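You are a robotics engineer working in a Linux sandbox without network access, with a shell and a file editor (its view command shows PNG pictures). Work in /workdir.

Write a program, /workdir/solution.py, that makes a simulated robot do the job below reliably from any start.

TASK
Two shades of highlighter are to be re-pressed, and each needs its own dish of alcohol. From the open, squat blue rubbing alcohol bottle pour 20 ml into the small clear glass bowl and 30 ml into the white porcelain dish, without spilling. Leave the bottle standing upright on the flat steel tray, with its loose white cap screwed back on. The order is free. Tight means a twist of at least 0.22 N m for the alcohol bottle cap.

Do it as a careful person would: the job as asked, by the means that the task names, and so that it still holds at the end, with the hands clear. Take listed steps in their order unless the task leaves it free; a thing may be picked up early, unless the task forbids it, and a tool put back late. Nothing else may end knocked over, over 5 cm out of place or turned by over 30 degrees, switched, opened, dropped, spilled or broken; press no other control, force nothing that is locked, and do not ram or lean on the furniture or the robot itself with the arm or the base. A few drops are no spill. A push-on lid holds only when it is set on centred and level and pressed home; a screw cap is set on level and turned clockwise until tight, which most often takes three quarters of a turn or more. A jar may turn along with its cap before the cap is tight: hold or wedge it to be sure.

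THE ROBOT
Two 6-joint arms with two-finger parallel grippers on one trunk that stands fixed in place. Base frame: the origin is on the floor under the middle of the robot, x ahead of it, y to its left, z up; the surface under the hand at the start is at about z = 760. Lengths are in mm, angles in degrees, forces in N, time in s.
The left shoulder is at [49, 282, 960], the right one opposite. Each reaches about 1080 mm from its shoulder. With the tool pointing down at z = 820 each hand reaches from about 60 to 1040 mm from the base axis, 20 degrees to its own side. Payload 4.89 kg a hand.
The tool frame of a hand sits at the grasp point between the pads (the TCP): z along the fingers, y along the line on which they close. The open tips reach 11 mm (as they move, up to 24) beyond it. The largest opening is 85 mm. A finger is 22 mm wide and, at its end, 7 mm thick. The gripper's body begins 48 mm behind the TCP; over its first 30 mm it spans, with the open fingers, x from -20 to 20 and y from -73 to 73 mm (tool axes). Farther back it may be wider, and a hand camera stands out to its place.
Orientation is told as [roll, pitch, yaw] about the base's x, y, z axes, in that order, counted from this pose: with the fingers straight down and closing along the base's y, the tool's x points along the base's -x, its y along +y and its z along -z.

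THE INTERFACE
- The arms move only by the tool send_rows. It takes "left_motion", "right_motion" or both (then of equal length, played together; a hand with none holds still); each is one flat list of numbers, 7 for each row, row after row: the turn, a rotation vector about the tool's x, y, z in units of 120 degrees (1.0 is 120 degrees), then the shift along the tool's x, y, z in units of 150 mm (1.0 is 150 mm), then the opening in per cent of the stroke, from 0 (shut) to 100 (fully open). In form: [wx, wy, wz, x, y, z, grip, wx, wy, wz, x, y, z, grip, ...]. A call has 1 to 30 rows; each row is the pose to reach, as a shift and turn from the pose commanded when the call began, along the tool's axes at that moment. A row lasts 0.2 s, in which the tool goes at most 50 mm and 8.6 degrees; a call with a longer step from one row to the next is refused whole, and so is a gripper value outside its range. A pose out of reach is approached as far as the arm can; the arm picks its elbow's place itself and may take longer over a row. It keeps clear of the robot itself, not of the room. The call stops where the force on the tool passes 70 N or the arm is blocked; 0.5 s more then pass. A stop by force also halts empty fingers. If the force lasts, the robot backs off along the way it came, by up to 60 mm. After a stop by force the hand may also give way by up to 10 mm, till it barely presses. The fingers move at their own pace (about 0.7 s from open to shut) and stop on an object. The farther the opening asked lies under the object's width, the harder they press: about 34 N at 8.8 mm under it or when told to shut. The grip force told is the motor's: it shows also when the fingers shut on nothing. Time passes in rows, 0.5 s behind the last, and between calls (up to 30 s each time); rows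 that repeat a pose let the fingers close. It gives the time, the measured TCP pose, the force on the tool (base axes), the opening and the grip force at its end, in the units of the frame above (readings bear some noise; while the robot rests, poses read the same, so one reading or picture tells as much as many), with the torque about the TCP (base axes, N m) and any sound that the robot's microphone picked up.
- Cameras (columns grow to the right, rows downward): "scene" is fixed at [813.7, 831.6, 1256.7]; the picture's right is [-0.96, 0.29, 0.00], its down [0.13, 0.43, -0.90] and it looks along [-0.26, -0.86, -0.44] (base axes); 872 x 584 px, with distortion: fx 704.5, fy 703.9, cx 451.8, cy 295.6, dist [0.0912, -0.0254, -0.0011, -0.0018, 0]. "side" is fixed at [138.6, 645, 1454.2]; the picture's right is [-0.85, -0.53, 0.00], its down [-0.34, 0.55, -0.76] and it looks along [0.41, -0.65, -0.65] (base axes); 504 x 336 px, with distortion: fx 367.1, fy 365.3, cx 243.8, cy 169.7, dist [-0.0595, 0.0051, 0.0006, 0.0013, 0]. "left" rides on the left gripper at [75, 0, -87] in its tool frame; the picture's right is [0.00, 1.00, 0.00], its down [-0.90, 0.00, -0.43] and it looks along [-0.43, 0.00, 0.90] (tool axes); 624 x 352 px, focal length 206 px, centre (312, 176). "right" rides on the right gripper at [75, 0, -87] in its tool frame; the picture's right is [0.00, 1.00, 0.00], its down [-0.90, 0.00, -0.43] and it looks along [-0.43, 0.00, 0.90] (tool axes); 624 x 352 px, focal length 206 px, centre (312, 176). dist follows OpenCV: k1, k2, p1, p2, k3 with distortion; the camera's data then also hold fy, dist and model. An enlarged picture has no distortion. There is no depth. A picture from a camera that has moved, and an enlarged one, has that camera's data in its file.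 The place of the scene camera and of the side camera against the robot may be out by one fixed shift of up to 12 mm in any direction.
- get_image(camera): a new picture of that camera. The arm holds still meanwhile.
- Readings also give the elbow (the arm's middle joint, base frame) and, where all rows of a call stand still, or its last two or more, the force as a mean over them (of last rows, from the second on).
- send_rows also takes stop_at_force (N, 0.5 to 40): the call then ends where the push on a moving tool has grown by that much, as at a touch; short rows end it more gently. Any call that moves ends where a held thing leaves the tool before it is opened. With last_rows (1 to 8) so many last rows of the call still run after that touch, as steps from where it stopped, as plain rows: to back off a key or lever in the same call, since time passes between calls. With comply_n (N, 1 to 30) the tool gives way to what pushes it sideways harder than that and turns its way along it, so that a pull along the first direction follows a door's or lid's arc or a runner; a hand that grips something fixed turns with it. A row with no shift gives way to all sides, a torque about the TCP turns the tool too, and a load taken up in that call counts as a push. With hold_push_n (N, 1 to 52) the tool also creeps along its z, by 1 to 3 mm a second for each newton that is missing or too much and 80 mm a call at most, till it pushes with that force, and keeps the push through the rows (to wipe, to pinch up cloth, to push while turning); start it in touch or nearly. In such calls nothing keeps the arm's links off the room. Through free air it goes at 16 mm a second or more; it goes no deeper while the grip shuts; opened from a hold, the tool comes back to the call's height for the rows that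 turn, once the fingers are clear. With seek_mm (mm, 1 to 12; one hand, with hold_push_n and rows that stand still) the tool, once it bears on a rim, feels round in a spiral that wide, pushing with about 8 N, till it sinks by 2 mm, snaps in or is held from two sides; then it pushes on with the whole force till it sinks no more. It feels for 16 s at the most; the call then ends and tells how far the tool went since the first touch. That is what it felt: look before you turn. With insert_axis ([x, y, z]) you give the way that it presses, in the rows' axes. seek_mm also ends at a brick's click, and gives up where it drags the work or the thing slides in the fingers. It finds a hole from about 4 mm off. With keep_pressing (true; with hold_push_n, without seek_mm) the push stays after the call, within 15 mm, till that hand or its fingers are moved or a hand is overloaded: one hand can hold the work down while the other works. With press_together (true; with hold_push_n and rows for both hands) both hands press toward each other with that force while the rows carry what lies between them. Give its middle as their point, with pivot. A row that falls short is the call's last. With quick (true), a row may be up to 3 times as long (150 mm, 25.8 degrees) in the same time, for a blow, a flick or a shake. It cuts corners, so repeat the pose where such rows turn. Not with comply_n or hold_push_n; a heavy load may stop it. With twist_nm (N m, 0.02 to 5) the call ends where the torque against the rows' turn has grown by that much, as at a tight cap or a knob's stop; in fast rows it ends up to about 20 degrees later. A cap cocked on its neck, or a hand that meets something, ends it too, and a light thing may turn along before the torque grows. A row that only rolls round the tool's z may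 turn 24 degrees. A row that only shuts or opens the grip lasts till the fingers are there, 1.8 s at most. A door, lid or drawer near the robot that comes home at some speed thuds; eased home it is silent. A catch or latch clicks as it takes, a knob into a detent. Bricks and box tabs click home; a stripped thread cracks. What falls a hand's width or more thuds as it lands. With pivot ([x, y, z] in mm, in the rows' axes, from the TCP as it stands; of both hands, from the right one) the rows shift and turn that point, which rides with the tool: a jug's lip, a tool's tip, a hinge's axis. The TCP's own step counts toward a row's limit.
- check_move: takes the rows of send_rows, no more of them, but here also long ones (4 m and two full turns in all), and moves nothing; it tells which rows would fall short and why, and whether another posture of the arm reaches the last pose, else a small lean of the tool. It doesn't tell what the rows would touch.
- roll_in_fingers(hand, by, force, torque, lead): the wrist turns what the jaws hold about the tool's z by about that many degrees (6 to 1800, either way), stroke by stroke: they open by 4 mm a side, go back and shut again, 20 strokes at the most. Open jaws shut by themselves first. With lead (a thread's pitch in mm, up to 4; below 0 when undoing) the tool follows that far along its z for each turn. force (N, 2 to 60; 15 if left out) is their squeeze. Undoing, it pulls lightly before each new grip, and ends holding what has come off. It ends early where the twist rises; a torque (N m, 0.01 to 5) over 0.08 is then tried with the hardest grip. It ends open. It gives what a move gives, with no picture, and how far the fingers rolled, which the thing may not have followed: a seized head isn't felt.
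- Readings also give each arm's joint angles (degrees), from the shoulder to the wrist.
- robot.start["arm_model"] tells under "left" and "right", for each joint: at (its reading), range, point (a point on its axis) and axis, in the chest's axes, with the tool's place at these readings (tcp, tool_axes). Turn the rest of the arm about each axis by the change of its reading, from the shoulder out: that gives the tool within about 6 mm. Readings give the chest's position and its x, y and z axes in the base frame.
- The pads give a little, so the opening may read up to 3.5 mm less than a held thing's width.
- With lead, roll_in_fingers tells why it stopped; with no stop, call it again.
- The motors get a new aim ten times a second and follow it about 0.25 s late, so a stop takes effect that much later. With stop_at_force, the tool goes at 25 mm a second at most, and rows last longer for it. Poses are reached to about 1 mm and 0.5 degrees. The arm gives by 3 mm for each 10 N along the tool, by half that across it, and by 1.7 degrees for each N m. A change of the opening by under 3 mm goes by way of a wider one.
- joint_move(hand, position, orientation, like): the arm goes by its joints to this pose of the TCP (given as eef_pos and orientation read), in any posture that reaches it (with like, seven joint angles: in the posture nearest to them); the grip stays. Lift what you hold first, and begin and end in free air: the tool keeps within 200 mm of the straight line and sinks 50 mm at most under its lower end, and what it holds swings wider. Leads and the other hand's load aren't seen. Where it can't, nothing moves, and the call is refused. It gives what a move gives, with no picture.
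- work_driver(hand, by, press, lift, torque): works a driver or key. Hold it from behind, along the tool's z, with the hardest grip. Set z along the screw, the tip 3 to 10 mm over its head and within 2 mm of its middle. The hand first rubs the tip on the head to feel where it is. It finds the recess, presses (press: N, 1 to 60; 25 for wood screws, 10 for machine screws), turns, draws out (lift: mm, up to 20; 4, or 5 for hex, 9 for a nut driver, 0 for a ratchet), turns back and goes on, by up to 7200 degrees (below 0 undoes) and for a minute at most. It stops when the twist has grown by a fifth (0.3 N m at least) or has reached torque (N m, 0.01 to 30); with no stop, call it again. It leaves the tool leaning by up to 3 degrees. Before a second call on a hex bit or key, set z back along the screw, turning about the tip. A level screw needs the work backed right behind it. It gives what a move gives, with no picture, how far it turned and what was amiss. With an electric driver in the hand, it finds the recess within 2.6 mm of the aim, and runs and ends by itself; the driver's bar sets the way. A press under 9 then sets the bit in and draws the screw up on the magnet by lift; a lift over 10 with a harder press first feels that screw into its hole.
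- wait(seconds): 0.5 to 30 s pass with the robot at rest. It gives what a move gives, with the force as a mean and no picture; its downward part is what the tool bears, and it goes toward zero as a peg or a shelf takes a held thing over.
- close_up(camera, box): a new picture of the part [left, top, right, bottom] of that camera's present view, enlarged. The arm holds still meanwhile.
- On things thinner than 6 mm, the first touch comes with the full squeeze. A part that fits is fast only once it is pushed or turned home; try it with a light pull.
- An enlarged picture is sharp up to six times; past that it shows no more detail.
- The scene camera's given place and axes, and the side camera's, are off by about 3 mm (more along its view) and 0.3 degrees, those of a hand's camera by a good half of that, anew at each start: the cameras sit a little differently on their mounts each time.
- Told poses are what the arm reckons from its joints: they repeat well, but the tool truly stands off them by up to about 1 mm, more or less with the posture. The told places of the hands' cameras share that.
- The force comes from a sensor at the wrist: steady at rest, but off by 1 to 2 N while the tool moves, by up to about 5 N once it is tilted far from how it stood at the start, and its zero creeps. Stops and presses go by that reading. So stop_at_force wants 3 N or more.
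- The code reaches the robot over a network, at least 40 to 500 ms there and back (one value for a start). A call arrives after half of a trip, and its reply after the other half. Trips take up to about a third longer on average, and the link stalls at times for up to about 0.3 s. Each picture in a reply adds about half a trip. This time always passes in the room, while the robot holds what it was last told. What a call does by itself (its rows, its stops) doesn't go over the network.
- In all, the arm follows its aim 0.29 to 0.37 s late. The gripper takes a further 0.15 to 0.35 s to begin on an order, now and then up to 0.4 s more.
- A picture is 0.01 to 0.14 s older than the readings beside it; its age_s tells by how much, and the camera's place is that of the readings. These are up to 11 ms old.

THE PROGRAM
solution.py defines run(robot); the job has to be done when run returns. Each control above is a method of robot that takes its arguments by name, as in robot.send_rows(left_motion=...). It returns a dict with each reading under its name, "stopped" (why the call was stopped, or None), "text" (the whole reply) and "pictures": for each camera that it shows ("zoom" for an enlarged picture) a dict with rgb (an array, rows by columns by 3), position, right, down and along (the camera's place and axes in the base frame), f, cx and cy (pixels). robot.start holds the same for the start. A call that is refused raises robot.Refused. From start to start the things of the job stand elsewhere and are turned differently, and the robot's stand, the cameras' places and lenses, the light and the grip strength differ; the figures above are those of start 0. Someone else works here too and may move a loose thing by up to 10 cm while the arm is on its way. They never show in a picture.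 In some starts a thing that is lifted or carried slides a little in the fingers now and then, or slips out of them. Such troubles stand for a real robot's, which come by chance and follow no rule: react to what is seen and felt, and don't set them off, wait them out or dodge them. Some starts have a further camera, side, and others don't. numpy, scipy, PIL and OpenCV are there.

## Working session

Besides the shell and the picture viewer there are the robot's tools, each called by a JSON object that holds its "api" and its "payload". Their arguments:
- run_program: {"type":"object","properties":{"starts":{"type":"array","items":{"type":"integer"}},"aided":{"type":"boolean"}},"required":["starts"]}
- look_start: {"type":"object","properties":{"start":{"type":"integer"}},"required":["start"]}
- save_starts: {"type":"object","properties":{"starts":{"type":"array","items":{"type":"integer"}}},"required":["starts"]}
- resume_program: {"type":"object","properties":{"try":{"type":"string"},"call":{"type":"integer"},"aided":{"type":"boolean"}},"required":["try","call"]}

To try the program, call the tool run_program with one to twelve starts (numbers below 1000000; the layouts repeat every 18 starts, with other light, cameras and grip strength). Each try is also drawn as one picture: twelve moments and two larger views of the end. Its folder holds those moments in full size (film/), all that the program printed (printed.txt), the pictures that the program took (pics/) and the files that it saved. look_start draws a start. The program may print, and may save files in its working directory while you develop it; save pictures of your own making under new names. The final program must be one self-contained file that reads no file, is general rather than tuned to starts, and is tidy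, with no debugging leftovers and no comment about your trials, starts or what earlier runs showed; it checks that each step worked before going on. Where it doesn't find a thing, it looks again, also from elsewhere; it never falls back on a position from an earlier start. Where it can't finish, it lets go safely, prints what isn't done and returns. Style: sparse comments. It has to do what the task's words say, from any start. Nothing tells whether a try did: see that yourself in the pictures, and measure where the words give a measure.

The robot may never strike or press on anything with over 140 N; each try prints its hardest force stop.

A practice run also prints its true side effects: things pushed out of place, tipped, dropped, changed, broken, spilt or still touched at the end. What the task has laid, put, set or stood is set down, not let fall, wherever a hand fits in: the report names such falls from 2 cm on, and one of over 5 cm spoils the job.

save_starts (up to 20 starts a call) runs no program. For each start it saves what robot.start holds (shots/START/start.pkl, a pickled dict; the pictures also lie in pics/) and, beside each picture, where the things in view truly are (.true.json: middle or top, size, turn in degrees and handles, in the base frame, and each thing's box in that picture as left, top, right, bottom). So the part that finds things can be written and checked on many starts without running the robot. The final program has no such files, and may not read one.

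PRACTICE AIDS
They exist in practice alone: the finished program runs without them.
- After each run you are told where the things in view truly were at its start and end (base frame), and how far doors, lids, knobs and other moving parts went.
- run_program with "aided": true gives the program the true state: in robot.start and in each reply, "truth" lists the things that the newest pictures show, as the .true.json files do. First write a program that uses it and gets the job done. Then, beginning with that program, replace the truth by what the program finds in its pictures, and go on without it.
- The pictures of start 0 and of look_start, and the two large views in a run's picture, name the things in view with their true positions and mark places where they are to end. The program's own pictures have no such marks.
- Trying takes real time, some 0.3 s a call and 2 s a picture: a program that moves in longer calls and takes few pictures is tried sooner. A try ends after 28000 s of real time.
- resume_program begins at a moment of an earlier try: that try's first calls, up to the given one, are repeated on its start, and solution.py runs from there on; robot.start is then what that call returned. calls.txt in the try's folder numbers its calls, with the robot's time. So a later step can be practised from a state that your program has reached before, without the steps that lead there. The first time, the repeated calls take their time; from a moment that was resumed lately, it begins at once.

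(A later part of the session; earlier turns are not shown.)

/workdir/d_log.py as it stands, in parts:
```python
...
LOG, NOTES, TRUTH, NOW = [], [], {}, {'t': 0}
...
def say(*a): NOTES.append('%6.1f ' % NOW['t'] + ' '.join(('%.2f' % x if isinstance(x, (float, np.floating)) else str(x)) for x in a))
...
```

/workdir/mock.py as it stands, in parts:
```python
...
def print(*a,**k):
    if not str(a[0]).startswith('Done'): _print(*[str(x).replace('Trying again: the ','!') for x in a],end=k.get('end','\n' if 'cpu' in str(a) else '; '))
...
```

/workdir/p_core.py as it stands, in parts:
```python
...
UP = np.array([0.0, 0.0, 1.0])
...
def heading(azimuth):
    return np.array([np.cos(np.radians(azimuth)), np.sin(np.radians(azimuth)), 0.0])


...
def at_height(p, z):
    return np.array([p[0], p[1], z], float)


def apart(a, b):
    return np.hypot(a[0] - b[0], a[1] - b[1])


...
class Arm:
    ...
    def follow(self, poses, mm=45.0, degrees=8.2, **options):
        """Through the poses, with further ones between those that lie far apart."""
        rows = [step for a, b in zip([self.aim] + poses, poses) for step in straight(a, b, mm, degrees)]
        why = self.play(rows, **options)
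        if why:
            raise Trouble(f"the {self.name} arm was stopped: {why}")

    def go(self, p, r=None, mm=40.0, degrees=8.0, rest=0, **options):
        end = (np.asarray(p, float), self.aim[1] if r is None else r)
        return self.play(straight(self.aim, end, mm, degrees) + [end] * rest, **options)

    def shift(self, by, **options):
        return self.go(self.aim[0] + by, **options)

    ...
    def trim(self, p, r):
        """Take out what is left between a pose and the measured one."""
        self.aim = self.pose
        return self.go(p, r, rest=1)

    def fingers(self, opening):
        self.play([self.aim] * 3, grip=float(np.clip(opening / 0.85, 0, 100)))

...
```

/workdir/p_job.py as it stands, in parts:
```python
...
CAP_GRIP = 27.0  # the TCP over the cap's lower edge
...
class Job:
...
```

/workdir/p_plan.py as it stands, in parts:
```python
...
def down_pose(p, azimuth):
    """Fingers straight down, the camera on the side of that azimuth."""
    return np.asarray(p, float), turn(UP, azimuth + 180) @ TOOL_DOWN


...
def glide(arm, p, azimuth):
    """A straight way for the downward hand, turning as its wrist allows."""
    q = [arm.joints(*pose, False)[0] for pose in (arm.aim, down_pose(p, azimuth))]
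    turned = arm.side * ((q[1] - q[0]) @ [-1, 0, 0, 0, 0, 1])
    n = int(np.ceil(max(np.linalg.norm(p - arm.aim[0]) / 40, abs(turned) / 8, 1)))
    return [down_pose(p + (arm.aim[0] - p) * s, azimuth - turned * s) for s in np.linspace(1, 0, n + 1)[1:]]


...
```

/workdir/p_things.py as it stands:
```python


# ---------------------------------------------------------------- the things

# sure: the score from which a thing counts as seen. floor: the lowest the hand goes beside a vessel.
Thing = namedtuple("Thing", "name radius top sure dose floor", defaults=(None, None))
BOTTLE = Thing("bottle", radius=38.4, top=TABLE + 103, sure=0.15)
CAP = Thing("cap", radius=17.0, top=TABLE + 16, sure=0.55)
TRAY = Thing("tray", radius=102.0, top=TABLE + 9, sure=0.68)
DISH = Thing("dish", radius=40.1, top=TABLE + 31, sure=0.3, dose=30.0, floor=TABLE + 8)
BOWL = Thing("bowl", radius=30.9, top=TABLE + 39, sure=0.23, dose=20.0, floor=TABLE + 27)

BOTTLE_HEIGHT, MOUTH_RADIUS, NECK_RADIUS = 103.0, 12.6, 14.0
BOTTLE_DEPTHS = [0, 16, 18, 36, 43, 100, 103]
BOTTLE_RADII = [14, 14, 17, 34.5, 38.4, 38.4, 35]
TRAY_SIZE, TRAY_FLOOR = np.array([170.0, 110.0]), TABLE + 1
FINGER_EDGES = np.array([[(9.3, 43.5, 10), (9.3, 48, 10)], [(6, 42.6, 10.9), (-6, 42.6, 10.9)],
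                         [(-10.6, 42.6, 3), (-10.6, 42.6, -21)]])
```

```bash
cd /workdir; cat > d_test.py <<'E'

# dev: wrong beliefs and a deep cap, keyed by layout
TRAYS = [(571,307),(498,381),(597,420),(562,228),(452,194),(417,263),(477,343),(415,410),(516,59),(352,8),(549,376),(606,242),(452,294),(399,151),(629,58),(594,419),(606,435),(490,387)]
TESTS = {0: dict(bottle=(60, 70), dish=(-50, -70), cap=(70, 40)),
         1: dict(bowl=(-70, 60), tray=(0, 100)),
         2: dict(tray=(50, -40), deep=16),
         3: dict(bottle=(-90, 30), bowl=(20, -90), deep=20),
         4: dict(dish=(25, 15), stood=(70, 50), cap=(-18, 15)),
         5: dict(bottle=(20, -20), bowl=(18, 18), tray=(-25, 20), deep=13)}
def test():
    if 'test' not in NOW:
        NOW['test'] = dict(TESTS.get(int(np.argmin([apart(t, TRUTH['tray']['centre']) for t in TRAYS])), {})); print('TEST', NOW['test'])
    return NOW['test']
_survey2, _put2, _seat2 = Job.survey, Job.put_on_tray, Job.seat_cap
def survey(job):
    _survey2(job)
    for thing in list(job.places):
        if thing.name in test(): job.places[thing] = job.places[thing] + [*test().pop(thing.name), 0]
def put_on_tray(job):
    _put2(job)
    if 'stood' in test(): job.stood = job.places[BOTTLE] = job.stood + [*test().pop('stood'), 0]
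def seat_cap(job, capper, holder, mouth, azimuth):
    if 'deep' in test():
        s = test().pop('deep'); off = 3 * heading(azimuth)
        over = down_pose(mouth + off + (CAP_GRIP + 14) * UP, azimuth)
        capper.follow(glide(capper, at_height(over[0], 1000), azimuth) + [over] * 2, mm=30); capper.trim(*over)
        capper.go(mouth + off + 10 * UP, mm=3, stop_at_force=4); capper.fingers(46)
        capper.go(mouth + off + (CAP_GRIP - s) * UP, mm=5, rest=1); capper.fingers(0); capper.shift(100 * UP, mm=20); say('DEEP', s)
    _seat2(job, capper, holder, mouth, azimuth)
Job.survey, Job.put_on_tray, Job.seat_cap = survey, put_on_tray, seat_cap
E
./mk.sh p_core.py p_things.py p_plan.py p_fit.py p_see.py p_pour.py p_job.py d_log.py d_test.py
```

```text
1416 solution.py
```

{"api": "run_program", "payload": {"starts": [18,19,20,21,22,23,49], "aided": true}}

```text
start 18: the program ran to its end; ended at 583 s after 249 calls; force stops 0; side effects: none; picture: runs/017_start18/film.png
truly, at the start (base frame, mm): rubbing alcohol bottle middle [410.0, -42.0, 811.0], turned -65.0 degrees; small glass bowl middle [895.0, 199.0, 781.0], turned -90.0 degrees; porcelain mixing dish middle [470.0, -202.0, 775.0], turned 113.0 degrees; drying tray top [571.0, 307.0, 761.0], turned 79.0 degrees; drying tray middle [571.0, 307.0, 764.0], turned 79.0 degrees; alcohol bottle cap middle [510.0, -20.0, 768.0], turned -90.0 degrees; peach highlighter pan middle [742.0, 154.0, 771.0], turned -87.0 degrees; lipstick cap middle [785.0, 285.0, 775.0], turned 86.0 degrees; copper highlighter pan middle [773.0, 156.0, 771.0], turned -87.0 degrees; silicone applicator brush middle [792.0, 319.0, 769.0], turned 0.0 degrees; highlighter palette middle [788.0, 157.0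, 770.0], turned -87.0 degrees; ribbed hand towel middle [798.0, 200.0, 763.0], its own corners [[655.0, 373.0, 763.0], [665.0, 24.0, 763.0], [924.0, 12.0, 763.0], [920.0, 383.0, 763.0]], 100% lying open; sticky note middle [766.0, 84.0, 773.0], its own corners [[728.0, 119.0, 774.0], [731.0, 46.0, 772.0], [804.0, 49.0, 772.0], [801.0, 123.0, 774.0]], 100% lying open; makeup spatula middle [786.0, 335.0, 767.0], turned -1.0 degrees; bronze highlighter pan middle [803.0, 158.0, 771.0], turned -87.0 degrees; lipstick middle [819.0, 282.0, 775.0], turned 86.0 degrees
truly, at the end (base frame, mm): rubbing alcohol bottle middle [573.0, 311.0, 813.0], turned -26.0 degrees; small glass bowl middle [895.0, 199.0, 781.0], turned -90.0 degrees; porcelain mixing dish middle [470.0, -202.0, 775.0], turned 113.0 degrees; drying tray top [571.0, 307.0, 761.0], turned 79.0 degrees
truly, parts that move: palette lid turns from 0 (shut) to 180 (open) degrees: 180 at the start, 180 to 180 on the way, 180 at the end; compact lid turns from 0 (shut) to 110 (open) degrees: -0 at the start, -0 to -0 on the way, -0 at the end; compact lid turns from 0 (shut) to 110 (open) degrees: 110 at the start, 110 to 110 on the way, 110 at the end; compact lid turns from 0 (shut) to 110 (open) degrees: -0 at the start, -0 to -0 on the way, -0 at the end; compact lid turns from 0 (shut) to 110 (open) degrees: 110 at the start, -0 to 110 on the way, -0 at the end; desk fan vanes turns from 0 (shut) to 180 (open) degrees: 0 at the start, 0 to 0 on the way, 0 at the end; digital scale tare button slides from 0 (shut) to 2 (open) mm: -0 at the start, -0 to -0 on the way, -0 at the end; dial turns from 0 (shut) to 355 (open) degrees: 0 at the start, 0 to 0 on the way, 0 at the end
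TEST {'bottle': (60, 70), 'dish': (-50, -70), 'cap': (70, 40)}
Trying again: the bottle is not where it was
Trying again: the left arm was stopped: stopped in row 6 (left hand): the held thing left the tool; the commanded pose is now the measured one
Trying again: the dish is not where it was
Done: the dish holds about 28.9 ml
Done: the bowl holds about 20.1 ml
Trying again: the cap is not where it was

start 19: the program ran to its end; ended at 413 s after 211 calls; force stops 0; side effects: none; picture: runs/017_start19/film.png
truly, at the start (base frame, mm): rubbing alcohol bottle middle [538.0, 73.0, 811.0], turned -76.0 degrees; small glass bowl middle [945.0, 149.0, 781.0], turned -90.0 degrees; porcelain mixing dish middle [648.0, -382.0, 775.0], turned -71.0 degrees; drying tray top [498.0, 381.0, 761.0], turned -91.0 degrees; alcohol bottle cap middle [560.0, -70.0, 768.0], turned -90.0 degrees; drying tray middle [498.0, 381.0, 764.0], turned -91.0 degrees; face cloth middle [860.0, 485.0, 773.0], its own corners [[723.0, 625.0, 768.0], [727.0, 361.0, 767.0], [993.0, 363.0, 775.0], [990.0, 609.0, 775.0]], 100% lying open; face cloth middle [867.0, 474.0, 763.0], its own corners [[726.0, 604.0, 763.0], [740.0, 342.0, 763.0], [1011.0, 358.0, 763.0], [998.0, 604.0, 763.0]], 100% lying open; makeup spatula middle [836.0, 285.0, 767.0], turned -1.0 degrees; face cloth middle [880.0, 472.0, 768.0], its own corners [[741.0, 603.0, 768.0], [759.0, 342.0, 769.0], [1025.0, 356.0, 768.0], [1009.0, 602.0, 768.0]], 100% lying open; silicone applicator brush middle [842.0, 269.0, 769.0], turned 0.0 degrees; lipstick cap middle [835.0, 235.0, 775.0], turned 86.0 degrees; lipstick middle [869.0, 232.0, 775.0], turned 86.0 degrees; paper towel middle [823.0, -155.0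, 761.0], its own corners [[802.0, -77.0, 764.0], [747.0, -183.0, 760.0], [845.0, -233.0, 760.0], [899.0, -127.0, 761.0]], 100% lying open; sticky note middle [816.0, 34.0, 773.0], its own corners [[778.0, 69.0, 774.0], [781.0, -4.0, 772.0], [854.0, -1.0, 772.0], [851.0, 73.0, 774.0]], 100% lying open; pan tamper middle [850.0, -295.0, 789.0], turned -75.0 degrees
truly, at the end (base frame, mm): rubbing alcohol bottle middle [496.0, 385.0, 813.0], turned -10.0 degrees; small glass bowl middle [945.0, 149.0, 781.0], turned -90.0 degrees; porcelain mixing dish middle [648.0, -382.0, 775.0], turned -71.0 degrees; drying tray top [498.0, 381.0, 761.0], turned -91.0 degrees
truly, parts that move: palette lid turns from 0 (shut) to 180 (open) degrees: 180 at the start, 180 to 180 on the way, 180 at the end; compact lid turns from 0 (shut) to 110 (open) degrees: -0 at the start, -0 to -0 on the way, -0 at the end; compact lid turns from 0 (shut) to 110 (open) degrees: -0 at the start, -0 to -0 on the way, -0 at the end; compact lid turns from 0 (shut) to 110 (open) degrees: 110 at the start, 110 to 110 on the way, 110 at the end; dial turns from 0 (shut) to 355 (open) degrees: 0 at the start, 0 to 0 on the way, 0 at the end; digital scale tare button slides from 0 (shut) to 2 (open) mm: -0 at the start, -0 to -0 on the way, -0 at the end; compact lid turns from 0 (shut) to 110 (open) degrees: 110 at the start, 110 to 110 on the way, 110 at the end; desk fan vanes turns from 0 (shut) to 180 (open) degrees: 0 at the start, 0 to 0 on the way, 0 at the end
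TEST {'bowl': (-70, 60), 'tray': (0, 100)}
Trying again: the left arm was stopped: out of reach
Done: the dish holds about 30.6 ml
Trying again: the bowl is not where it was
Done: the bowl holds about 20.4 ml
Trying again: the bottle found no flat place to stand

start 20: the program ran to its end; ended at 467 s after 242 calls; force stops 0; side effects: alcohol bottle/cap on the floor; picture: runs/017_start20/film.png
truly, at the start (base frame, mm): rubbing alcohol bottle middle [557.0, 29.0, 811.0], turned -72.0 degrees; small glass bowl middle [945.0, 149.0, 781.0], turned -90.0 degrees; porcelain mixing dish middle [617.0, -284.0, 775.0], turned -124.0 degrees; drying tray top [597.0, 420.0, 761.0], turned 62.0 degrees; alcohol bottle cap middle [560.0, -70.0, 768.0], turned -90.0 degrees; drying tray middle [597.0, 420.0, 764.0], turned 62.0 degrees; pan tamper middle [850.0, -295.0, 789.0], turned -75.0 degrees; lipstick cap middle [835.0, 235.0, 775.0], turned 86.0 degrees; paper towel middle [823.0, -155.0, 761.0], its own corners [[802.0, -77.0, 764.0], [747.0, -183.0, 760.0], [845.0, -233.0, 760.0], [899.0, -127.0, 761.0]], 100% lying open; silicone applicator brush middle [842.0, 269.0, 769.0], turned 0.0 degrees; makeup spatula middle [836.0, 285.0, 767.0], turned -1.0 degrees; peach highlighter pan middle [792.0, 104.0, 771.0], turned -87.0 degrees; lipstick middle [869.0, 232.0, 775.0], turned 86.0 degrees; copper highlighter pan middle [823.0, 106.0, 771.0], turned -87.0 degrees; ribbed hand towel middle [848.0, 150.0, 763.0], its own corners [[705.0, 323.0, 763.0], [715.0, -26.0, 763.0], [974.0, -38.0, 763.0], [970.0, 333.0, 763.0]], 100% lying open
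truly, at the end (base frame, mm): rubbing alcohol bottle middle [595.0, 420.0, 813.0], turned -12.0 degrees; small glass bowl middle [945.0, 149.0, 781.0], turned -90.0 degrees; porcelain mixing dish middle [617.0, -284.0, 775.0], turned -124.0 degrees; drying tray top [597.0, 420.0, 761.0], turned 62.0 degrees
truly, parts that move: palette lid turns from 0 (shut) to 180 (open) degrees: 180 at the start, 180 to 180 on the way, 180 at the end; compact lid turns from 0 (shut) to 110 (open) degrees: -0 at the start, -0 to -0 on the way, -0 at the end; compact lid turns from 0 (shut) to 110 (open) degrees: -0 at the start, -0 to -0 on the way, -0 at the end; digital scale tare button slides from 0 (shut) to 2 (open) mm: -0 at the start, -0 to -0 on the way, -0 at the end; compact lid turns from 0 (shut) to 110 (open) degrees: -0 at the start, -0 to -0 on the way, -0 at the end; compact lid turns from 0 (shut) to 110 (open) degrees: 110 at the start, 110 to 110 on the way, 110 at the end; dial turns from 0 (shut) to 355 (open) degrees: 0 at the start, 0 to 0 on the way, 0 at the end; desk fan vanes turns from 0 (shut) to 180 (open) degrees: 0 at the start, 0 to 0 on the way, 0 at the end
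TEST {'tray': (50, -40), 'deep': 16}
Done: the dish holds about 28.9 ml
Done: the bowl holds about 20.0 ml
Trying again: the bottle found no flat place to stand
Trying again: the cap slipped out
Trying again: the cap is not where it was
Trying again: the cap was not found
Trying again: the cap was not found
Trying again: the cap was not found
Trying again: the cap was not found
Not done: the cap screwed tight (the cap was not found)

start 21: the program ran to its end; ended at 610 s after 304 calls; force stops 0; side effects: alcohol bottle/cap on the floor; picture: runs/017_start21/film.png
truly, at the start (base frame, mm): rubbing alcohol bottle middle [646.0, 4.0, 811.0], turned 130.0 degrees; small glass bowl middle [945.0, 149.0, 781.0], turned -90.0 degrees; porcelain mixing dish middle [547.0, -187.0, 775.0], turned -14.0 degrees; drying tray top [562.0, 228.0, 761.0], turned 72.0 degrees; pan tamper middle [850.0, -295.0, 789.0], turned -75.0 degrees; drying tray middle [562.0, 228.0, 764.0], turned 72.0 degrees; paper towel middle [823.0, -155.0, 761.0], its own corners [[802.0, -77.0, 764.0], [747.0, -183.0, 760.0], [845.0, -233.0, 760.0], [899.0, -127.0, 761.0]], 100% lying open; alcohol bottle cap middle [560.0, -70.0, 768.0], turned -90.0 degrees; sponge middle [740.0, -550.0, 776.0]; powder compact middle [950.0, -320.0, 764.0], turned -82.0 degrees; compact lid middle [988.0, -315.0, 792.0], turned to 110.0 degrees (shut 0.0, open 110.0); compact lid middle [980.0, -225.0, 771.0], turned to -0.0 degrees (shut 0.0, open 110.0); lipstick cap middle [835.0, 235.0, 775.0], turned 86.0 degrees; silicone applicator brush middle [842.0, 269.0, 769.0], turned 0.0 degrees; powder compact middle [980.0, -225.0, 764.0], turned -96.0 degrees; makeup spatula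 middle [836.0, 285.0, 767.0], turned -1.0 degrees
truly, at the end (base frame, mm): rubbing alcohol bottle middle [561.0, 229.0, 813.0], turned 179.0 degrees; small glass bowl middle [945.0, 149.0, 781.0], turned -90.0 degrees; porcelain mixing dish middle [547.0, -187.0, 775.0], turned -14.0 degrees; drying tray top [562.0, 228.0, 761.0], turned 72.0 degrees
truly, parts that move: compact lid turns from 0 (shut) to 110 (open) degrees: 110 at the start, 110 to 110 on the way, 110 at the end; compact lid turns from 0 (shut) to 110 (open) degrees: -0 at the start, -0 to -0 on the way, -0 at the end; dial turns from 0 (shut) to 355 (open) degrees: 0 at the start, 0 to 0 on the way, 0 at the end; palette lid turns from 0 (shut) to 180 (open) degrees: 180 at the start, 180 to 180 on the way, 180 at the end; compact lid turns from 0 (shut) to 110 (open) degrees: -0 at the start, -0 to -0 on the way, -0 at the end; digital scale tare button slides from 0 (shut) to 2 (open) mm: -0 at the start, -0 to -0 on the way, -0 at the end
TEST {'bottle': (-90, 30), 'bowl': (20, -90), 'deep': 20}
Trying again: the bottle is not where it was
Done: the dish holds about 31.0 ml
Trying again: the bowl is not where it was
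Done: the bowl holds about 19.8 ml
Trying again: the bottle is not where it was
Trying again: the cap is not where it was
Trying again: the cap was not found
Trying again: the cap was not found
Trying again: the cap was not found
Trying again: the cap was not found
Not done: the cap screwed tight (the cap was not found)

start 22: the program ran to its end; ended at 439 s after 212 calls; force stops 0; side effects: none; picture: runs/017_start22/film.png
truly, at the start (base frame, mm): rubbing alcohol bottle middle [416.0, -97.0, 811.0], turned 36.0 degrees; small glass bowl middle [895.0, 99.0, 781.0], turned -90.0 degrees; porcelain mixing dish middle [496.0, -265.0, 775.0], turned -107.0 degrees; drying tray top [452.0, 194.0, 761.0], turned -171.0 degrees; pan tamper middle [800.0, -345.0, 789.0], turned -75.0 degrees; alcohol bottle cap middle [510.0, -120.0, 768.0], turned -90.0 degrees; paper towel middle [773.0, -205.0, 761.0], its own corners [[752.0, -127.0, 764.0], [697.0, -233.0, 760.0], [795.0, -283.0, 760.0], [849.0, -177.0, 761.0]], 100% lying open; drying tray middle [452.0, 194.0, 764.0], turned -171.0 degrees; sticky note middle [766.0, -16.0, 773.0], its own corners [[728.0, 19.0, 774.0], [731.0, -54.0, 772.0], [804.0, -51.0, 772.0], [801.0, 23.0, 774.0]], 100% lying open; powder compact middle [900.0, -370.0, 764.0], turned -82.0 degrees; peach highlighter pan middle [742.0, 54.0, 771.0], turned -87.0 degrees; compact lid middle [938.0, -365.0, 792.0], turned to 110.0 degrees (shut 0.0, open 110.0); compact lid middle [930.0, -275.0, 771.0], turned to -0.0 degrees (shut 0.0, open 110.0); sponge middle [690.0, -600.0, 776.0]; powder compact middle [930.0, -275.0, 764.0], turned -96.0 degrees; lipstick cap middle [785.0, 185.0, 775.0], turned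 86.0 degrees
truly, at the end (base frame, mm): rubbing alcohol bottle middle [452.0, 197.0, 813.0], turned 64.0 degrees; small glass bowl middle [895.0, 99.0, 781.0], turned -90.0 degrees; porcelain mixing dish middle [496.0, -265.0, 775.0], turned -107.0 degrees; drying tray top [452.0, 194.0, 761.0], turned -171.0 degrees
truly, parts that move: compact lid turns from 0 (shut) to 110 (open) degrees: 110 at the start, 110 to 110 on the way, 110 at the end; compact lid turns from 0 (shut) to 110 (open) degrees: -0 at the start, -0 to -0 on the way, -0 at the end; palette lid turns from 0 (shut) to 180 (open) degrees: 180 at the start, 180 to 180 on the way, 180 at the end; compact lid turns from 0 (shut) to 110 (open) degrees: -0 at the start, -0 to -0 on the way, -0 at the end; dial turns from 0 (shut) to 355 (open) degrees: 0 at the start, 0 to 0 on the way, 0 at the end; digital scale tare button slides from 0 (shut) to 2 (open) mm: -0 at the start, -0 to -0 on the way, -0 at the end
TEST {'dish': (25, 15), 'stood': (70, 50), 'cap': (-18, 15)}
Trying again: the dish is not where it was
Done: the dish holds about 30.5 ml
Done: the bowl holds about 20.9 ml
Trying again: the cap is not where it was
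Trying again: the bottle is not where it was

start 23: the program ran to its end; ended at 450 s after 187 calls; force stops 0; side effects: none; picture: runs/017_start23/film.png
truly, at the start (base frame, mm): rubbing alcohol bottle middle [348.0, -1.0, 811.0], turned -157.0 degrees; small glass bowl middle [795.0, 49.0, 781.0], turned -90.0 degrees; porcelain mixing dish middle [343.0, -251.0, 775.0], turned -111.0 degrees; drying tray top [417.0, 263.0, 761.0], turned -89.0 degrees; lipstick cap middle [685.0, 135.0, 775.0], turned 86.0 degrees; alcohol bottle cap middle [410.0, -170.0, 768.0], turned -90.0 degrees; silicone applicator brush middle [692.0, 169.0, 769.0], turned 0.0 degrees; makeup spatula middle [685.0, 185.0, 767.0], turned -1.0 degrees; lipstick middle [719.0, 132.0, 775.0], turned 86.0 degrees; peach highlighter pan middle [642.0, 4.0, 771.0], turned -87.0 degrees; drying tray middle [417.0, 263.0, 764.0], turned -89.0 degrees; paper towel middle [673.0, -255.0, 761.0], its own corners [[652.0, -177.0, 764.0], [597.0, -283.0, 760.0], [695.0, -333.0, 760.0], [749.0, -227.0, 761.0]], 100% lying open; copper highlighter pan middle [673.0, 6.0, 771.0], turned -87.0 degrees; ribbed hand towel middle [698.0, 50.0, 763.0], its own corners [[555.0, 223.0, 763.0], [565.0, -126.0, 763.0], [824.0, -138.0, 763.0], [820.0, 233.0, 763.0]], 100% lying open; highlighter palette middle [688.0, 7.0, 770.0], turned -87.0 degrees; bronze highlighter pan middle [703.0, 8.0, 771.0], turned -87.0 degrees
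truly, at the end (base frame, mm): rubbing alcohol bottle middle [416.0, 265.0, 813.0], turned -119.0 degrees; small glass bowl middle [795.0, 49.0, 781.0], turned -90.0 degrees; porcelain mixing dish middle [343.0, -251.0, 775.0], turned -111.0 degrees; drying tray top [417.0, 263.0, 761.0], turned -89.0 degrees; sponge middle [590.0, -650.0, 776.0]; digital scale tare button middle [579.0, 660.0, 779.0], slid to -0.0 (shut 0.0, open 2.0)
truly, parts that move: palette lid turns from 0 (shut) to 180 (open) degrees: 180 at the start, 180 to 180 on the way, 180 at the end; compact lid turns from 0 (shut) to 110 (open) degrees: -0 at the start, -0 to 110 on the way, 110 at the end; compact lid turns from 0 (shut) to 110 (open) degrees: -0 at the start, -0 to -0 on the way, -0 at the end; compact lid turns from 0 (shut) to 110 (open) degrees: -0 at the start, -0 to -0 on the way, -0 at the end; digital scale tare button slides from 0 (shut) to 2 (open) mm: -0 at the start, -0 to -0 on the way, -0 at the end; compact lid turns from 0 (shut) to 110 (open) degrees: 110 at the start, 110 to 110 on the way, 110 at the end; desk fan vanes turns from 0 (shut) to 180 (open) degrees: 0 at the start, 0 to 0 on the way, 0 at the end; desk fan speed dial turns from 0 (shut) to 120 (open) degrees: 0 at the start, 0 to 0 on the way, 0 at the end
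TEST {'bottle': (20, -20), 'bowl': (18, 18), 'tray': (-25, 20), 'deep': 13}
Done: the dish holds about 32.7 ml
Trying again: the bowl is not where it was
Done: the bowl holds about 20.8 ml
Trying again: the bottle found no flat place to stand

start 49: the program ran to its end; ended at 282 s after 136 calls; force stops 0; side effects: none; picture: runs/017_start49/film.png
truly, at the start (base frame, mm): rubbing alcohol bottle middle [455.0, -306.0, 811.0], turned -102.0 degrees; small glass bowl middle [845.0, 0.0, 781.0], turned -90.0 degrees; porcelain mixing dish middle [586.0, -421.0, 775.0], turned 0.0 degrees; drying tray top [399.0, 151.0, 761.0], turned -33.0 degrees; peach highlighter pan middle [692.0, -45.0, 771.0], turned -87.0 degrees; copper highlighter pan middle [723.0, -44.0, 771.0], turned -87.0 degrees; sticky note middle [716.0, -116.0, 773.0], its own corners [[678.0, -81.0, 774.0], [681.0, -154.0, 772.0], [754.0, -151.0, 772.0], [751.0, -77.0, 774.0]], 100% lying open; highlighter palette middle [738.0, -43.0, 770.0], turned -87.0 degrees; bronze highlighter pan middle [753.0, -42.0, 771.0], turned -87.0 degrees; lipstick cap middle [735.0, 85.0, 775.0], turned 86.0 degrees; ribbed hand towel middle [748.0, 0.0, 763.0], its own corners [[605.0, 173.0, 763.0], [615.0, -176.0, 763.0], [874.0, -188.0, 763.0], [870.0, 184.0, 763.0]], 100% lying open; palette lid middle [741.0, -108.0, 770.0], turned to 180.0 degrees (shut 0.0, open 180.0); alcohol bottle cap middle [460.0, -220.0, 768.0], turned -90.0 degrees; sticky note middle [768.0, -113.0, 773.0], its own corners [[729.0, -78.0, 774.0], [733.0, -152.0, 772.0], [807.0, -147.0, 772.0], [802.0, -74.0, 775.0]], 100% lying open; silicone applicator brush middle [742.0, 119.0, 769.0], turned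 0.0 degrees; champagne highlighter pan middle [783.0, -41.0, 771.0], turned -87.0 degrees
truly, at the end (base frame, mm): rubbing alcohol bottle middle [394.0, 152.0, 813.0], turned -34.0 degrees; small glass bowl middle [845.0, 0.0, 781.0], turned -90.0 degrees; porcelain mixing dish middle [586.0, -421.0, 775.0], turned 0.0 degrees; drying tray top [399.0, 151.0, 761.0], turned -33.0 degrees; sponge middle [640.0, -700.0, 776.0]
truly, parts that move: palette lid turns from 0 (shut) to 180 (open) degrees: 180 at the start, 180 to 180 on the way, 180 at the end; compact lid turns from 0 (shut) to 110 (open) degrees: -0 at the start, -0 to -0 on the way, -0 at the end; compact lid turns from 0 (shut) to 110 (open) degrees: -0 at the start, -0 to -0 on the way, -0 at the end; compact lid turns from 0 (shut) to 110 (open) degrees: 110 at the start, 110 to 110 on the way, 110 at the end; compact lid turns from 0 (shut) to 110 (open) degrees: -0 at the start, -0 to -0 on the way, -0 at the end; dial turns from 0 (shut) to 355 (open) degrees: 0 at the start, 0 to 0 on the way, 0 at the end
TEST {}
Done: the dish holds about 31.0 ml
Done: the bowl holds about 20.4 ml
```

```bash
cd /workdir; for n in 20 21; do echo "=== $n"; sed -n '/> take_cap/,$p' runs/017_start$n/notes.txt | head -48 | cut -c1-200; done; for n in 18 19 20 21 22 23 49; do echo -n "$n: "; grep TOP runs/017_start$n/notes.txt | awk '{printf "%s/%s(%s) ", $7,$9,$3}'; echo; done
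```

```text
=== 20
 212.1 > take_cap left
 218.0 left [] [557.5, -41.2, 927.9] [-0.2, 0.1, -90.1] F [0.3, -0.2, 0.7] Tz 0.01 w 59.20 0.10 
 218.0 #43 spot cap [1. 1.] 1.28
 219.6 #44 spot cap [1. 1.] 1.13
 221.9 left ['stop_at_force'] [557.9, -69.6, 785.3] [-0.2, 0.1, -90.1] F [0.6, -0.1, 0.8] Tz 0.00 w 59.20 0.00 
 224.4 left [] [557.9, -69.5, 785.5] [-0.2, 0.1, -90.1] F [0.3, -0.1, 0.6] Tz 0.01 w 33.20 22.30 
 226.0 left [] [557.9, -69.5, 785.5] [-0.2, 0.1, -90.1] F [0.5, -0.1, 0.5] Tz 0.01 w 50.40 0.00 
 229.3 left [] [557.8, -69.6, 785.4] [0.0, 0.5, 0.1] F [0.5, -0.2, -0.1] Tz 0.00 w 33.60 21.30 
 236.0 > grip_bottle right 65.45
 242.7 right [] [813.7, -292.9, 991.6] [0.2, 74.8, -165.1] F [1.4, -1.6, 8.7] Tz 0.24 w 85.30 0.00 
 248.3 #45 spot bottle [-1.8 -2.4] 0.58
 248.3 #46 mouth [-0.7 -0.4  0. ] tilt 0.40 0 share 0.98 at [594.5 419.9 864.5]
 250.8 #47 mouth [-0.9 -1.1 -0.3] tilt 0.59 0 share 0.98 at [594.4 419.3 864.2]
 254.6 right ['stop_at_force'] [597.6, 416.9, 804.8] [-1.1, 75.0, -115.8] F [-0.6, 1.1, 6.8] Tz -0.26 w 85.30 0.20 
 254.6 #48 mouth [-0.2 -0.5 -0.6] tilt 0.21 0 share 1.00 at [594.9 419.6 863.9]
 258.7 right [] [593.9, 417.6, 807.1] [0.6, 74.8, -114.1] F [-1.2, 1.3, 7.4] Tz -0.34 w 75.60 22.00 
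 266.4 left ['stop_at_force'] [593.8, 416.4, 889.3] [0.2, 0.1, 65.3] F [0.2, -0.2, 1.0] Tz -0.01 w 33.60 21.60 ["stopped in row 8 (left hand): the force on the tool changed by as much as was asked; th
 268.0 left [] [593.8, 416.4, 889.2] [0.2, 0.1, 65.3] F [0.0, -0.4, 0.3] Tz 0.00 w 45.60 0.00 
 271.3 left [] [593.8, 417.0, 875.1] [0.1, 0.1, 65.3] F [1.4, -0.6, 0.9] Tz -0.11 w 27.50 21.90 
 272.7 left [] [593.1, 416.9, 928.3] [-0.1, -0.1, 65.3] F [-0.8, -1.0, 0.6] Tz -0.02 w 0.00 17.10 ['stopped in row 5 (left hand): the held thing left the tool; the commanded pose is now the measured o
 272.7 DEEP 16
 272.7 > seat_cap left right [594.8 419.4 864. ] 245.45
 272.7 #49 mouth [0.2 0.1 1.3] tilt 0.55 1 share 1.00 at [593.8 418.9 870.8]
 276.6 ! seat_cap Trouble('the cap slipped out')
 276.6 ! close_bottle Trouble('the cap slipped out')
 276.6 > recover
 278.7 left [] [600.4, 432.4, 904.8] [0.1, 0.2, 65.6] F [0.4, -0.7, 0.2] Tz 0.00 w 56.10 0.10 
 284.6 right [] [594.1, 417.4, 805.8] [0.6, 74.8, -114.1] F [-1.2, 1.9, 7.2] Tz -0.37 w 85.30 0.00 
 286.9 right [] [593.6, 418.0, 958.5] [0.6, 74.7, -114.1] F [-1.0, 1.7, 7.0] Tz -0.35 w 85.30 0.00 ['heard: thud, thud']
 286.9 > close_bottle
 287.8 right [] [593.6, 418.1, 958.6] [0.6, 74.8, -114.1] F [-1.0, 1.5, 7.0] Tz -0.32 w 85.30 0.10 ['heard: thud']
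 302.4 > take_cap left
 308.3 left [] [562.8, -39.1, 930.8] [-0.1, 0.2, -89.9] F [-0.1, -0.1, 0.5] Tz 0.01 w 60.10 0.10 
 308.3 #50 spot cap [   1. -461.] 0.01
 308.3 #51 spot cap [  -9. -404.] 0.02
 308.3 ! take_cap Trouble('the cap is not where it was')
 308.3 ! close_bottle Trouble('the cap is not where it was')
 308.3 > recover
 310.6 left [] [563.0, -38.9, 930.9] [-0.4, -0.1, -89.9] F [-0.1, -0.6, 0.7] Tz -0.01 w 56.10 0.00 
 317.9 > close_bottle
 317.9 > survey
 323.8 joint_move right [-70.1, 1.7, 0.0, 96.0, 97.9, 89.7, -14.9]
 338.5 #57 spot cap [ 499. -134.] 0.32
 344.7 ! close_bottle Trouble('the cap was not found')
 344.7 > recover
 352.5 right [] [558.3, -249.1, 1078.8] [-0.1, 0.3, 0.3] F [0.8, -0.5, -0.1] Tz 0.01 w 56.50 0.00 
 357.4 > close_bottle
 357.4 > survey
=== 21
 266.0 > take_cap left
 272.0 left [] [560.8, -41.6, 930.4] [0.0, 0.2, -89.8] F [0.5, -0.2, 0.6] Tz 0.00 w 59.20 0.00 
 272.0 #50 spot cap [0. 1.] 1.27
 273.7 #51 spot cap [0. 1.] 1.16
 276.2 left ['stop_at_force'] [561.7, -68.6, 787.4] [0.0, 0.2, -89.8] F [0.3, 0.2, 0.1] Tz 0.03 w 59.20 0.10 
 278.2 left [] [561.7, -68.6, 787.4] [0.0, 0.2, -89.8] F [0.4, 0.2, 0.2] Tz 0.00 w 33.30 36.70 
 279.9 left [] [561.7, -68.6, 787.4] [0.0, 0.2, -89.8] F [0.5, 0.1, 0.5] Tz 0.01 w 49.90 0.00 
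 283.2 left [] [561.8, -68.7, 787.6] [0.2, 0.1, 0.3] F [0.0, -0.3, 0.2] Tz 0.01 w 33.60 37.00 
 289.4 > grip_bottle right 44.24
 296.1 right [] [676.2, -126.1, 977.6] [0.6, 74.9, -160.9] F [0.7, 0.8, 1.1] Tz -0.20 w 85.10 0.10 
 299.7 #52 spot bottle [-6.  -3.3] 0.47
 299.7 #53 mouth [-2.1 -0.5  0.6] tilt 0.47 0 share 1.00 at [559.2 226.7 865.1]
 302.5 #54 mouth [-2.  -0.6  0.2] tilt 0.62 0 share 1.00 at [559.5 226.7 864.7]
 306.4 right ['stop_at_force'] [561.3, 225.5, 805.9] [0.2, 75.1, -135.5] F [0.0, 1.3, 1.2] Tz -0.21 w 85.10 0.00 
 306.4 #55 mouth [-0.9 -0.2 -0.2] tilt 0.25 0 share 1.00 at [560.3 226.8 864.3]
 309.9 right [] [559.4, 226.3, 807.2] [0.2, 75.1, -135.5] F [0.6, 1.1, 0.8] Tz -0.15 w 74.20 36.50 
 317.6 left ['stop_at_force'] [558.4, 225.0, 890.8] [0.0, 0.0, 44.4] F [0.0, -0.1, 1.3] Tz 0.02 w 33.30 37.00 ["stopped in row 7 (left hand): the force on the tool changed by as much as was asked; the
 319.2 left [] [558.9, 224.9, 890.7] [0.0, 0.0, 44.4] F [-0.1, -0.1, -0.2] Tz 0.00 w 46.10 0.10 
 322.9 left [] [558.6, 225.3, 872.5] [0.1, 0.0, 44.2] F [-0.6, 1.0, 2.6] Tz -0.10 w 27.50 36.40 
 324.6 left [] [559.1, 224.8, 950.6] [-0.1, -0.2, 44.3] F [-0.1, -0.1, -0.3] Tz 0.02 w 0.00 26.40 ['stopped in row 5 (left hand): the held thing left the tool; the commanded pose is now the measured o
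 324.6 DEEP 20
 324.6 > seat_cap left right [560.6 227.2 864. ] 224.24
 324.6 #56 mouth [ -3.3  -6.2 -29.1] tilt 20.93 0 share 0.46 at [568.8 233.7 853. ]
 324.6 ! seat_cap Trouble('the bottle is not where it was')
 324.6 ! close_bottle Trouble('the bottle is not where it was')
 324.6 > recover
 327.4 left [] [558.9, 224.9, 949.5] [-0.1, -0.2, 44.3] F [0.0, -0.1, -0.3] Tz 0.01 w 55.70 0.10 
 334.3 right [] [559.1, 226.3, 806.0] [0.3, 75.1, -135.5] F [0.3, 1.5, 1.0] Tz -0.21 w 85.10 0.00 
 336.6 > close_bottle
 336.6 > survey
 352.4 joint_move right [-69.9, 2.0, 0.0, 95.6, 97.5, 89.9, -15.1]
 368.8 #62 spot bottle [-16. -12.] 0.44
 389.1 joint_move right [-78.0, -0.2, 0.0, 117.9, 11.3, -67.7, -6.4]
 389.1 > grip_bottle right 44.71
 399.3 #63 spot bottle [-4.4 -3.4] 0.51
 399.3 #64 mouth [-1.7 -0.2  0.3] tilt 0.39 0 share 1.00 at [557.6 225.9 864.8]
 402.2 #65 mouth [-1.5 -0.7 -0. ] tilt 0.67 0 share 1.00 at [558.  225.7 864.5]
 406.2 right ['stop_at_force'] [564.1, 225.9, 804.0] [-0.4, 75.0, -136.0] F [0.0, 1.1, 1.6] Tz -0.18 w 85.10 0.10 
 406.2 #66 mouth [-0.6 -0.5 -0.2] tilt 0.24 0 share 1.00 at [558.6 225.5 864.3]
 409.6 right [] [558.2, 225.6, 806.1] [1.5, 75.1, -133.8] F [0.7, 1.3, 1.1] Tz -0.16 w 73.90 36.30 
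 411.6 #67 mouth [-0.5 -0.2  0.9] tilt 0.28 0 share 1.00 at [558.8 226.8 946.4] HOLD pitch 14.8 slid [ 1.   0.3 -1.9]
 411.6 > stand_bottle [560. 228. 864.]
 413.8 #68 mouth [-0.5 -0.4  0.5] tilt 0.28 0 share 1.00 at [559.8 228.7 945. ] HOLD pitch 14.8 slid [ 1.   0.3 -1.9]
 418.4 right ['stop_at_force'] [559.9, 228.1, 806.1] [1.4, 75.1, -134.3] F [0.3, 1.0, 2.4] Tz -0.15 w 73.90 37.20 ["stopped in row 11 (right hand): the force on the tool changed by as much as was aske
 418.4 #69 mouth [-0.9 -0.6 -0.1] tilt 0.23 0 share 0.98 at [560.3 228.5 864.4] HOLD pitch 14.8 slid [ 1.   0.3 -1.9]
 420.7 right [] [559.9, 228.1, 806.1] [1.4, 75.1, -134.3] F [0.3, 0.6, 1.5] Tz -0.12 w 85.10 0.10 
 423.8 #70 mouth [-1.8 -0.2  0.5] tilt 0.36 0 share 1.00 at [559.5 228.9 865. ]
 423.8 #71 on tray True [-1.  1. 49.]
18: 15.00/12.93(85.87) 12.04/13.32(87.93) 3.08/2.17(87.03) 1.29/0.51(87.14) 10.00/12.44(90.31) 6.20/5.73(90.55) 1.50/1.88(90.22) 
19: 15.00/13.78(85.87) 11.53/11.16(87.65) 4.15/5.71(87.40) 10.00/11.23(89.83) 7.06/5.10(90.52) 3.01/4.07(90.77) 
20: 15.00/16.53(85.87) 9.88/12.40(86.72) 10.00/7.42(88.19) 9.35/10.25(90.17) 1.92/2.30(89.33) 
21: 15.00/15.65(85.87) 10.41/10.60(87.01) 3.08/4.74(86.50) 10.00/7.09(89.07) 9.54/10.57(91.15) 1.92/1.53(90.27) 0.66/0.60(90.26) 
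22: 15.00/15.36(85.87) 10.59/9.25(87.11) 4.42/5.86(87.23) 10.00/11.98(89.64) 6.57/6.19(90.06) 1.50/2.75(89.66) 
23: 15.00/15.36(85.87) 10.59/9.41(87.11) 4.29/3.82(87.16) 1.15/0.17(86.99) 1.02/3.98(87.30) 10.00/11.23(89.97) 7.06/5.68(90.66) 2.53/3.92(90.67) 
49: 15.00/14.35(85.87) 11.19/13.23(87.45) 1.98/3.41(86.21) 10.00/8.95(88.97) 8.43/7.55(90.43) 2.87/3.90(90.28) 
```

```bash
cd /workdir; echo == 23;  sed -n '/> seat_cap\|DEEP/,$p' runs/017_start23/notes.txt | head -12 | cut -c1-200; echo == 49;  sed -n '/> seat_cap/,$p' runs/017_start49/notes.txt | head -8 | cut -c1-200; echo == 19; grep -B8 -A8 'out of reach' runs/017_start19/notes.txt | head -30 | cut -c1-330
```

```text
== 23
 370.5 DEEP 13
 370.5 > seat_cap left right [416.9 265.1 864. ] 234.46
 370.5 #58 mouth [-0.4 -0.4 -0.2] tilt 0.04 0 share 1.00 at [416.6 264.6 864.3]
 377.6 left ['stop_at_force'] [417.0, 265.4, 888.1] [0.0, -0.2, 54.5] F [0.7, 0.3, 0.8] Tz 0.02 w 33.70 37.40 ["stopped in row 8 (left hand): the force on the tool changed by as much as was asked; the
 377.6 #59 covered 0.00 cap [2.  1.9 9. ]
 384.7 left ['hold_push_n', 'seek_mm'] [414.9, 263.5, 878.3] [-0.2, 0.3, 54.5] F [2.0, 0.0, 2.3] Tz 0.01 w 33.70 38.00 ['the left tool went since the first touch: [-2.0, -1.8, -9.6]', 'stopped in row 
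 384.7 #60 covered 12.50 cap [ 0.  -0.1 -1. ]
 384.7 > screw_cap left right [416.9 265.1 864. ] 234.46
 387.3 left [] [414.9, 263.5, 878.3] [-0.2, 0.3, 54.5] F [1.2, 0.5, 1.1] Tz 0.02 w 46.20 0.00 
 391.7 left [] [415.7, 263.3, 878.0] [-0.3, 0.0, 104.6] F [3.2, 0.2, 0.1] Tz 0.00 w 33.70 37.50 
 394.8 left ['hold_push_n', 'twist_nm'] [414.8, 264.5, 877.0] [0.1, 0.2, 4.8] F [-0.3, 4.4, 3.1] Tz 0.05 w 33.70 37.50 
 397.2 left [] [414.7, 264.6, 877.0] [0.2, 0.2, 4.8] F [1.3, 0.2, 0.1] Tz 0.01 w 46.20 0.20 
== 49
 217.0 > seat_cap left right [393.2 151.3 864. ] 43.73
 217.0 #42 mouth [-0.9 -0.  -0.2] tilt 0.19 0 share 1.00 at [393.1 151.1 864.3]
 225.8 left ['stop_at_force'] [393.7, 151.6, 887.4] [-0.1, -0.2, -136.3] F [-0.2, 1.1, 0.6] Tz 0.01 w 33.20 32.90 ["stopped in row 8 (left hand): the force on the tool changed by as much as was asked;
 225.8 #43 covered 12.00 cap [ 0.5 -0.5 -1. ]
 225.8 > screw_cap left right [393.2 151.3 864. ] 43.73
 227.7 left [] [393.6, 151.5, 887.4] [-0.1, -0.2, -136.3] F [-0.8, 0.9, 0.3] Tz 0.00 w 46.00 0.10 
 231.7 left [] [393.5, 151.4, 878.1] [0.1, 0.1, -86.6] F [-0.9, 0.8, -0.3] Tz 0.01 w 33.20 32.00 
 234.4 left ['hold_push_n', 'twist_nm'] [393.3, 151.4, 877.2] [0.1, 0.0, 173.7] F [-1.7, 1.7, 4.8] Tz 0.03 w 33.20 32.60 
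== 19
  67.8 left [] [536.4, 74.0, 806.0] [0.6, 75.1, 160.9] F [1.7, -0.6, -3.1] Tz 0.04 w 76.00 27.70 
  69.7 #11 mouth [ 0.2  0.9 -0.7] tilt 0.22 0 share 1.00 at [538.3  73.9 944.8] HOLD pitch 15.0 slid [0. 0. 0.]
  74.7 left [] [631.4, -301.4, 888.4] [-1.2, 75.0, 109.3] F [2.2, 0.2, -5.5] Tz -0.26 w 73.60 26.00 
  78.3 #12 spot dish [-0.1 -0.1] 1.11
  78.3    rim dish [ 0.7 -0.4] 1.003 1.00
  78.3 > fill dish Stance(azimuth=np.float64(-69.75235707056578), lean=-70, cost=np.float64(1.463785683148844))
  78.3 #13 mouth [ 0.3 -0.1 -0.2] tilt 57.04 57 share 0.67 at [ 645.8 -347.7  911.8]
  78.3 #14 mouth [ 0.4 -0.1 -0.4] tilt 57.04 57 share 1.00 at [ 646.  -347.7  911.6] HOLD pitch 24.4 slid [-7.4 -0.3 -3.4]
  81.5 left [] [692.0, -342.0, 854.5] [-64.8, 10.8, 61.3] F [1.9, -0.2, -4.7] Tz -0.10 w 73.60 26.90 ['left hand out of reach, approached as far as the arm can: row 4 (row 4: joint 3 at its end (1 is at the shoulder); short by 11.0 mm and 5.0 degrees)']
  81.5 ! fill Trouble('the left arm was stopped: out of reach')
  81.5 ! pour Trouble('the left arm was stopped: out of reach')
  81.5 > recover
  83.4 right [] [358.0, -846.0, 1090.1] [0.1, 0.0, -55.0] F [0.6, 0.3, 0.2] Tz 0.00 w 56.40 0.10 
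  88.9 > pour dish
  88.9 #15 mouth [ 0.5  1.  -0.7] tilt 9.24 10 share 1.00 at [ 626.8 -289.2  939.2] HOLD pitch 24.4 slid [-7.4 -0.3 -3.4]
  95.2 #16 spot dish [-0.4 -0.5] 1.08
  95.2    rim dish [ 0.6 -0.4] 1.004 1.00
  95.2 > fill dish Stance(azimuth=np.float64(-77.73060447177909), lean=-80, cost=np.float64(2.9901654906987574))
  95.2 #17 mouth [-0.1  0.3 -0.1] tilt 59.76 60 share 0.99 at [ 651.8 -365.6  910.9] HOLD pitch 24.4 slid [-7.4 -0.3 -3.4]
```

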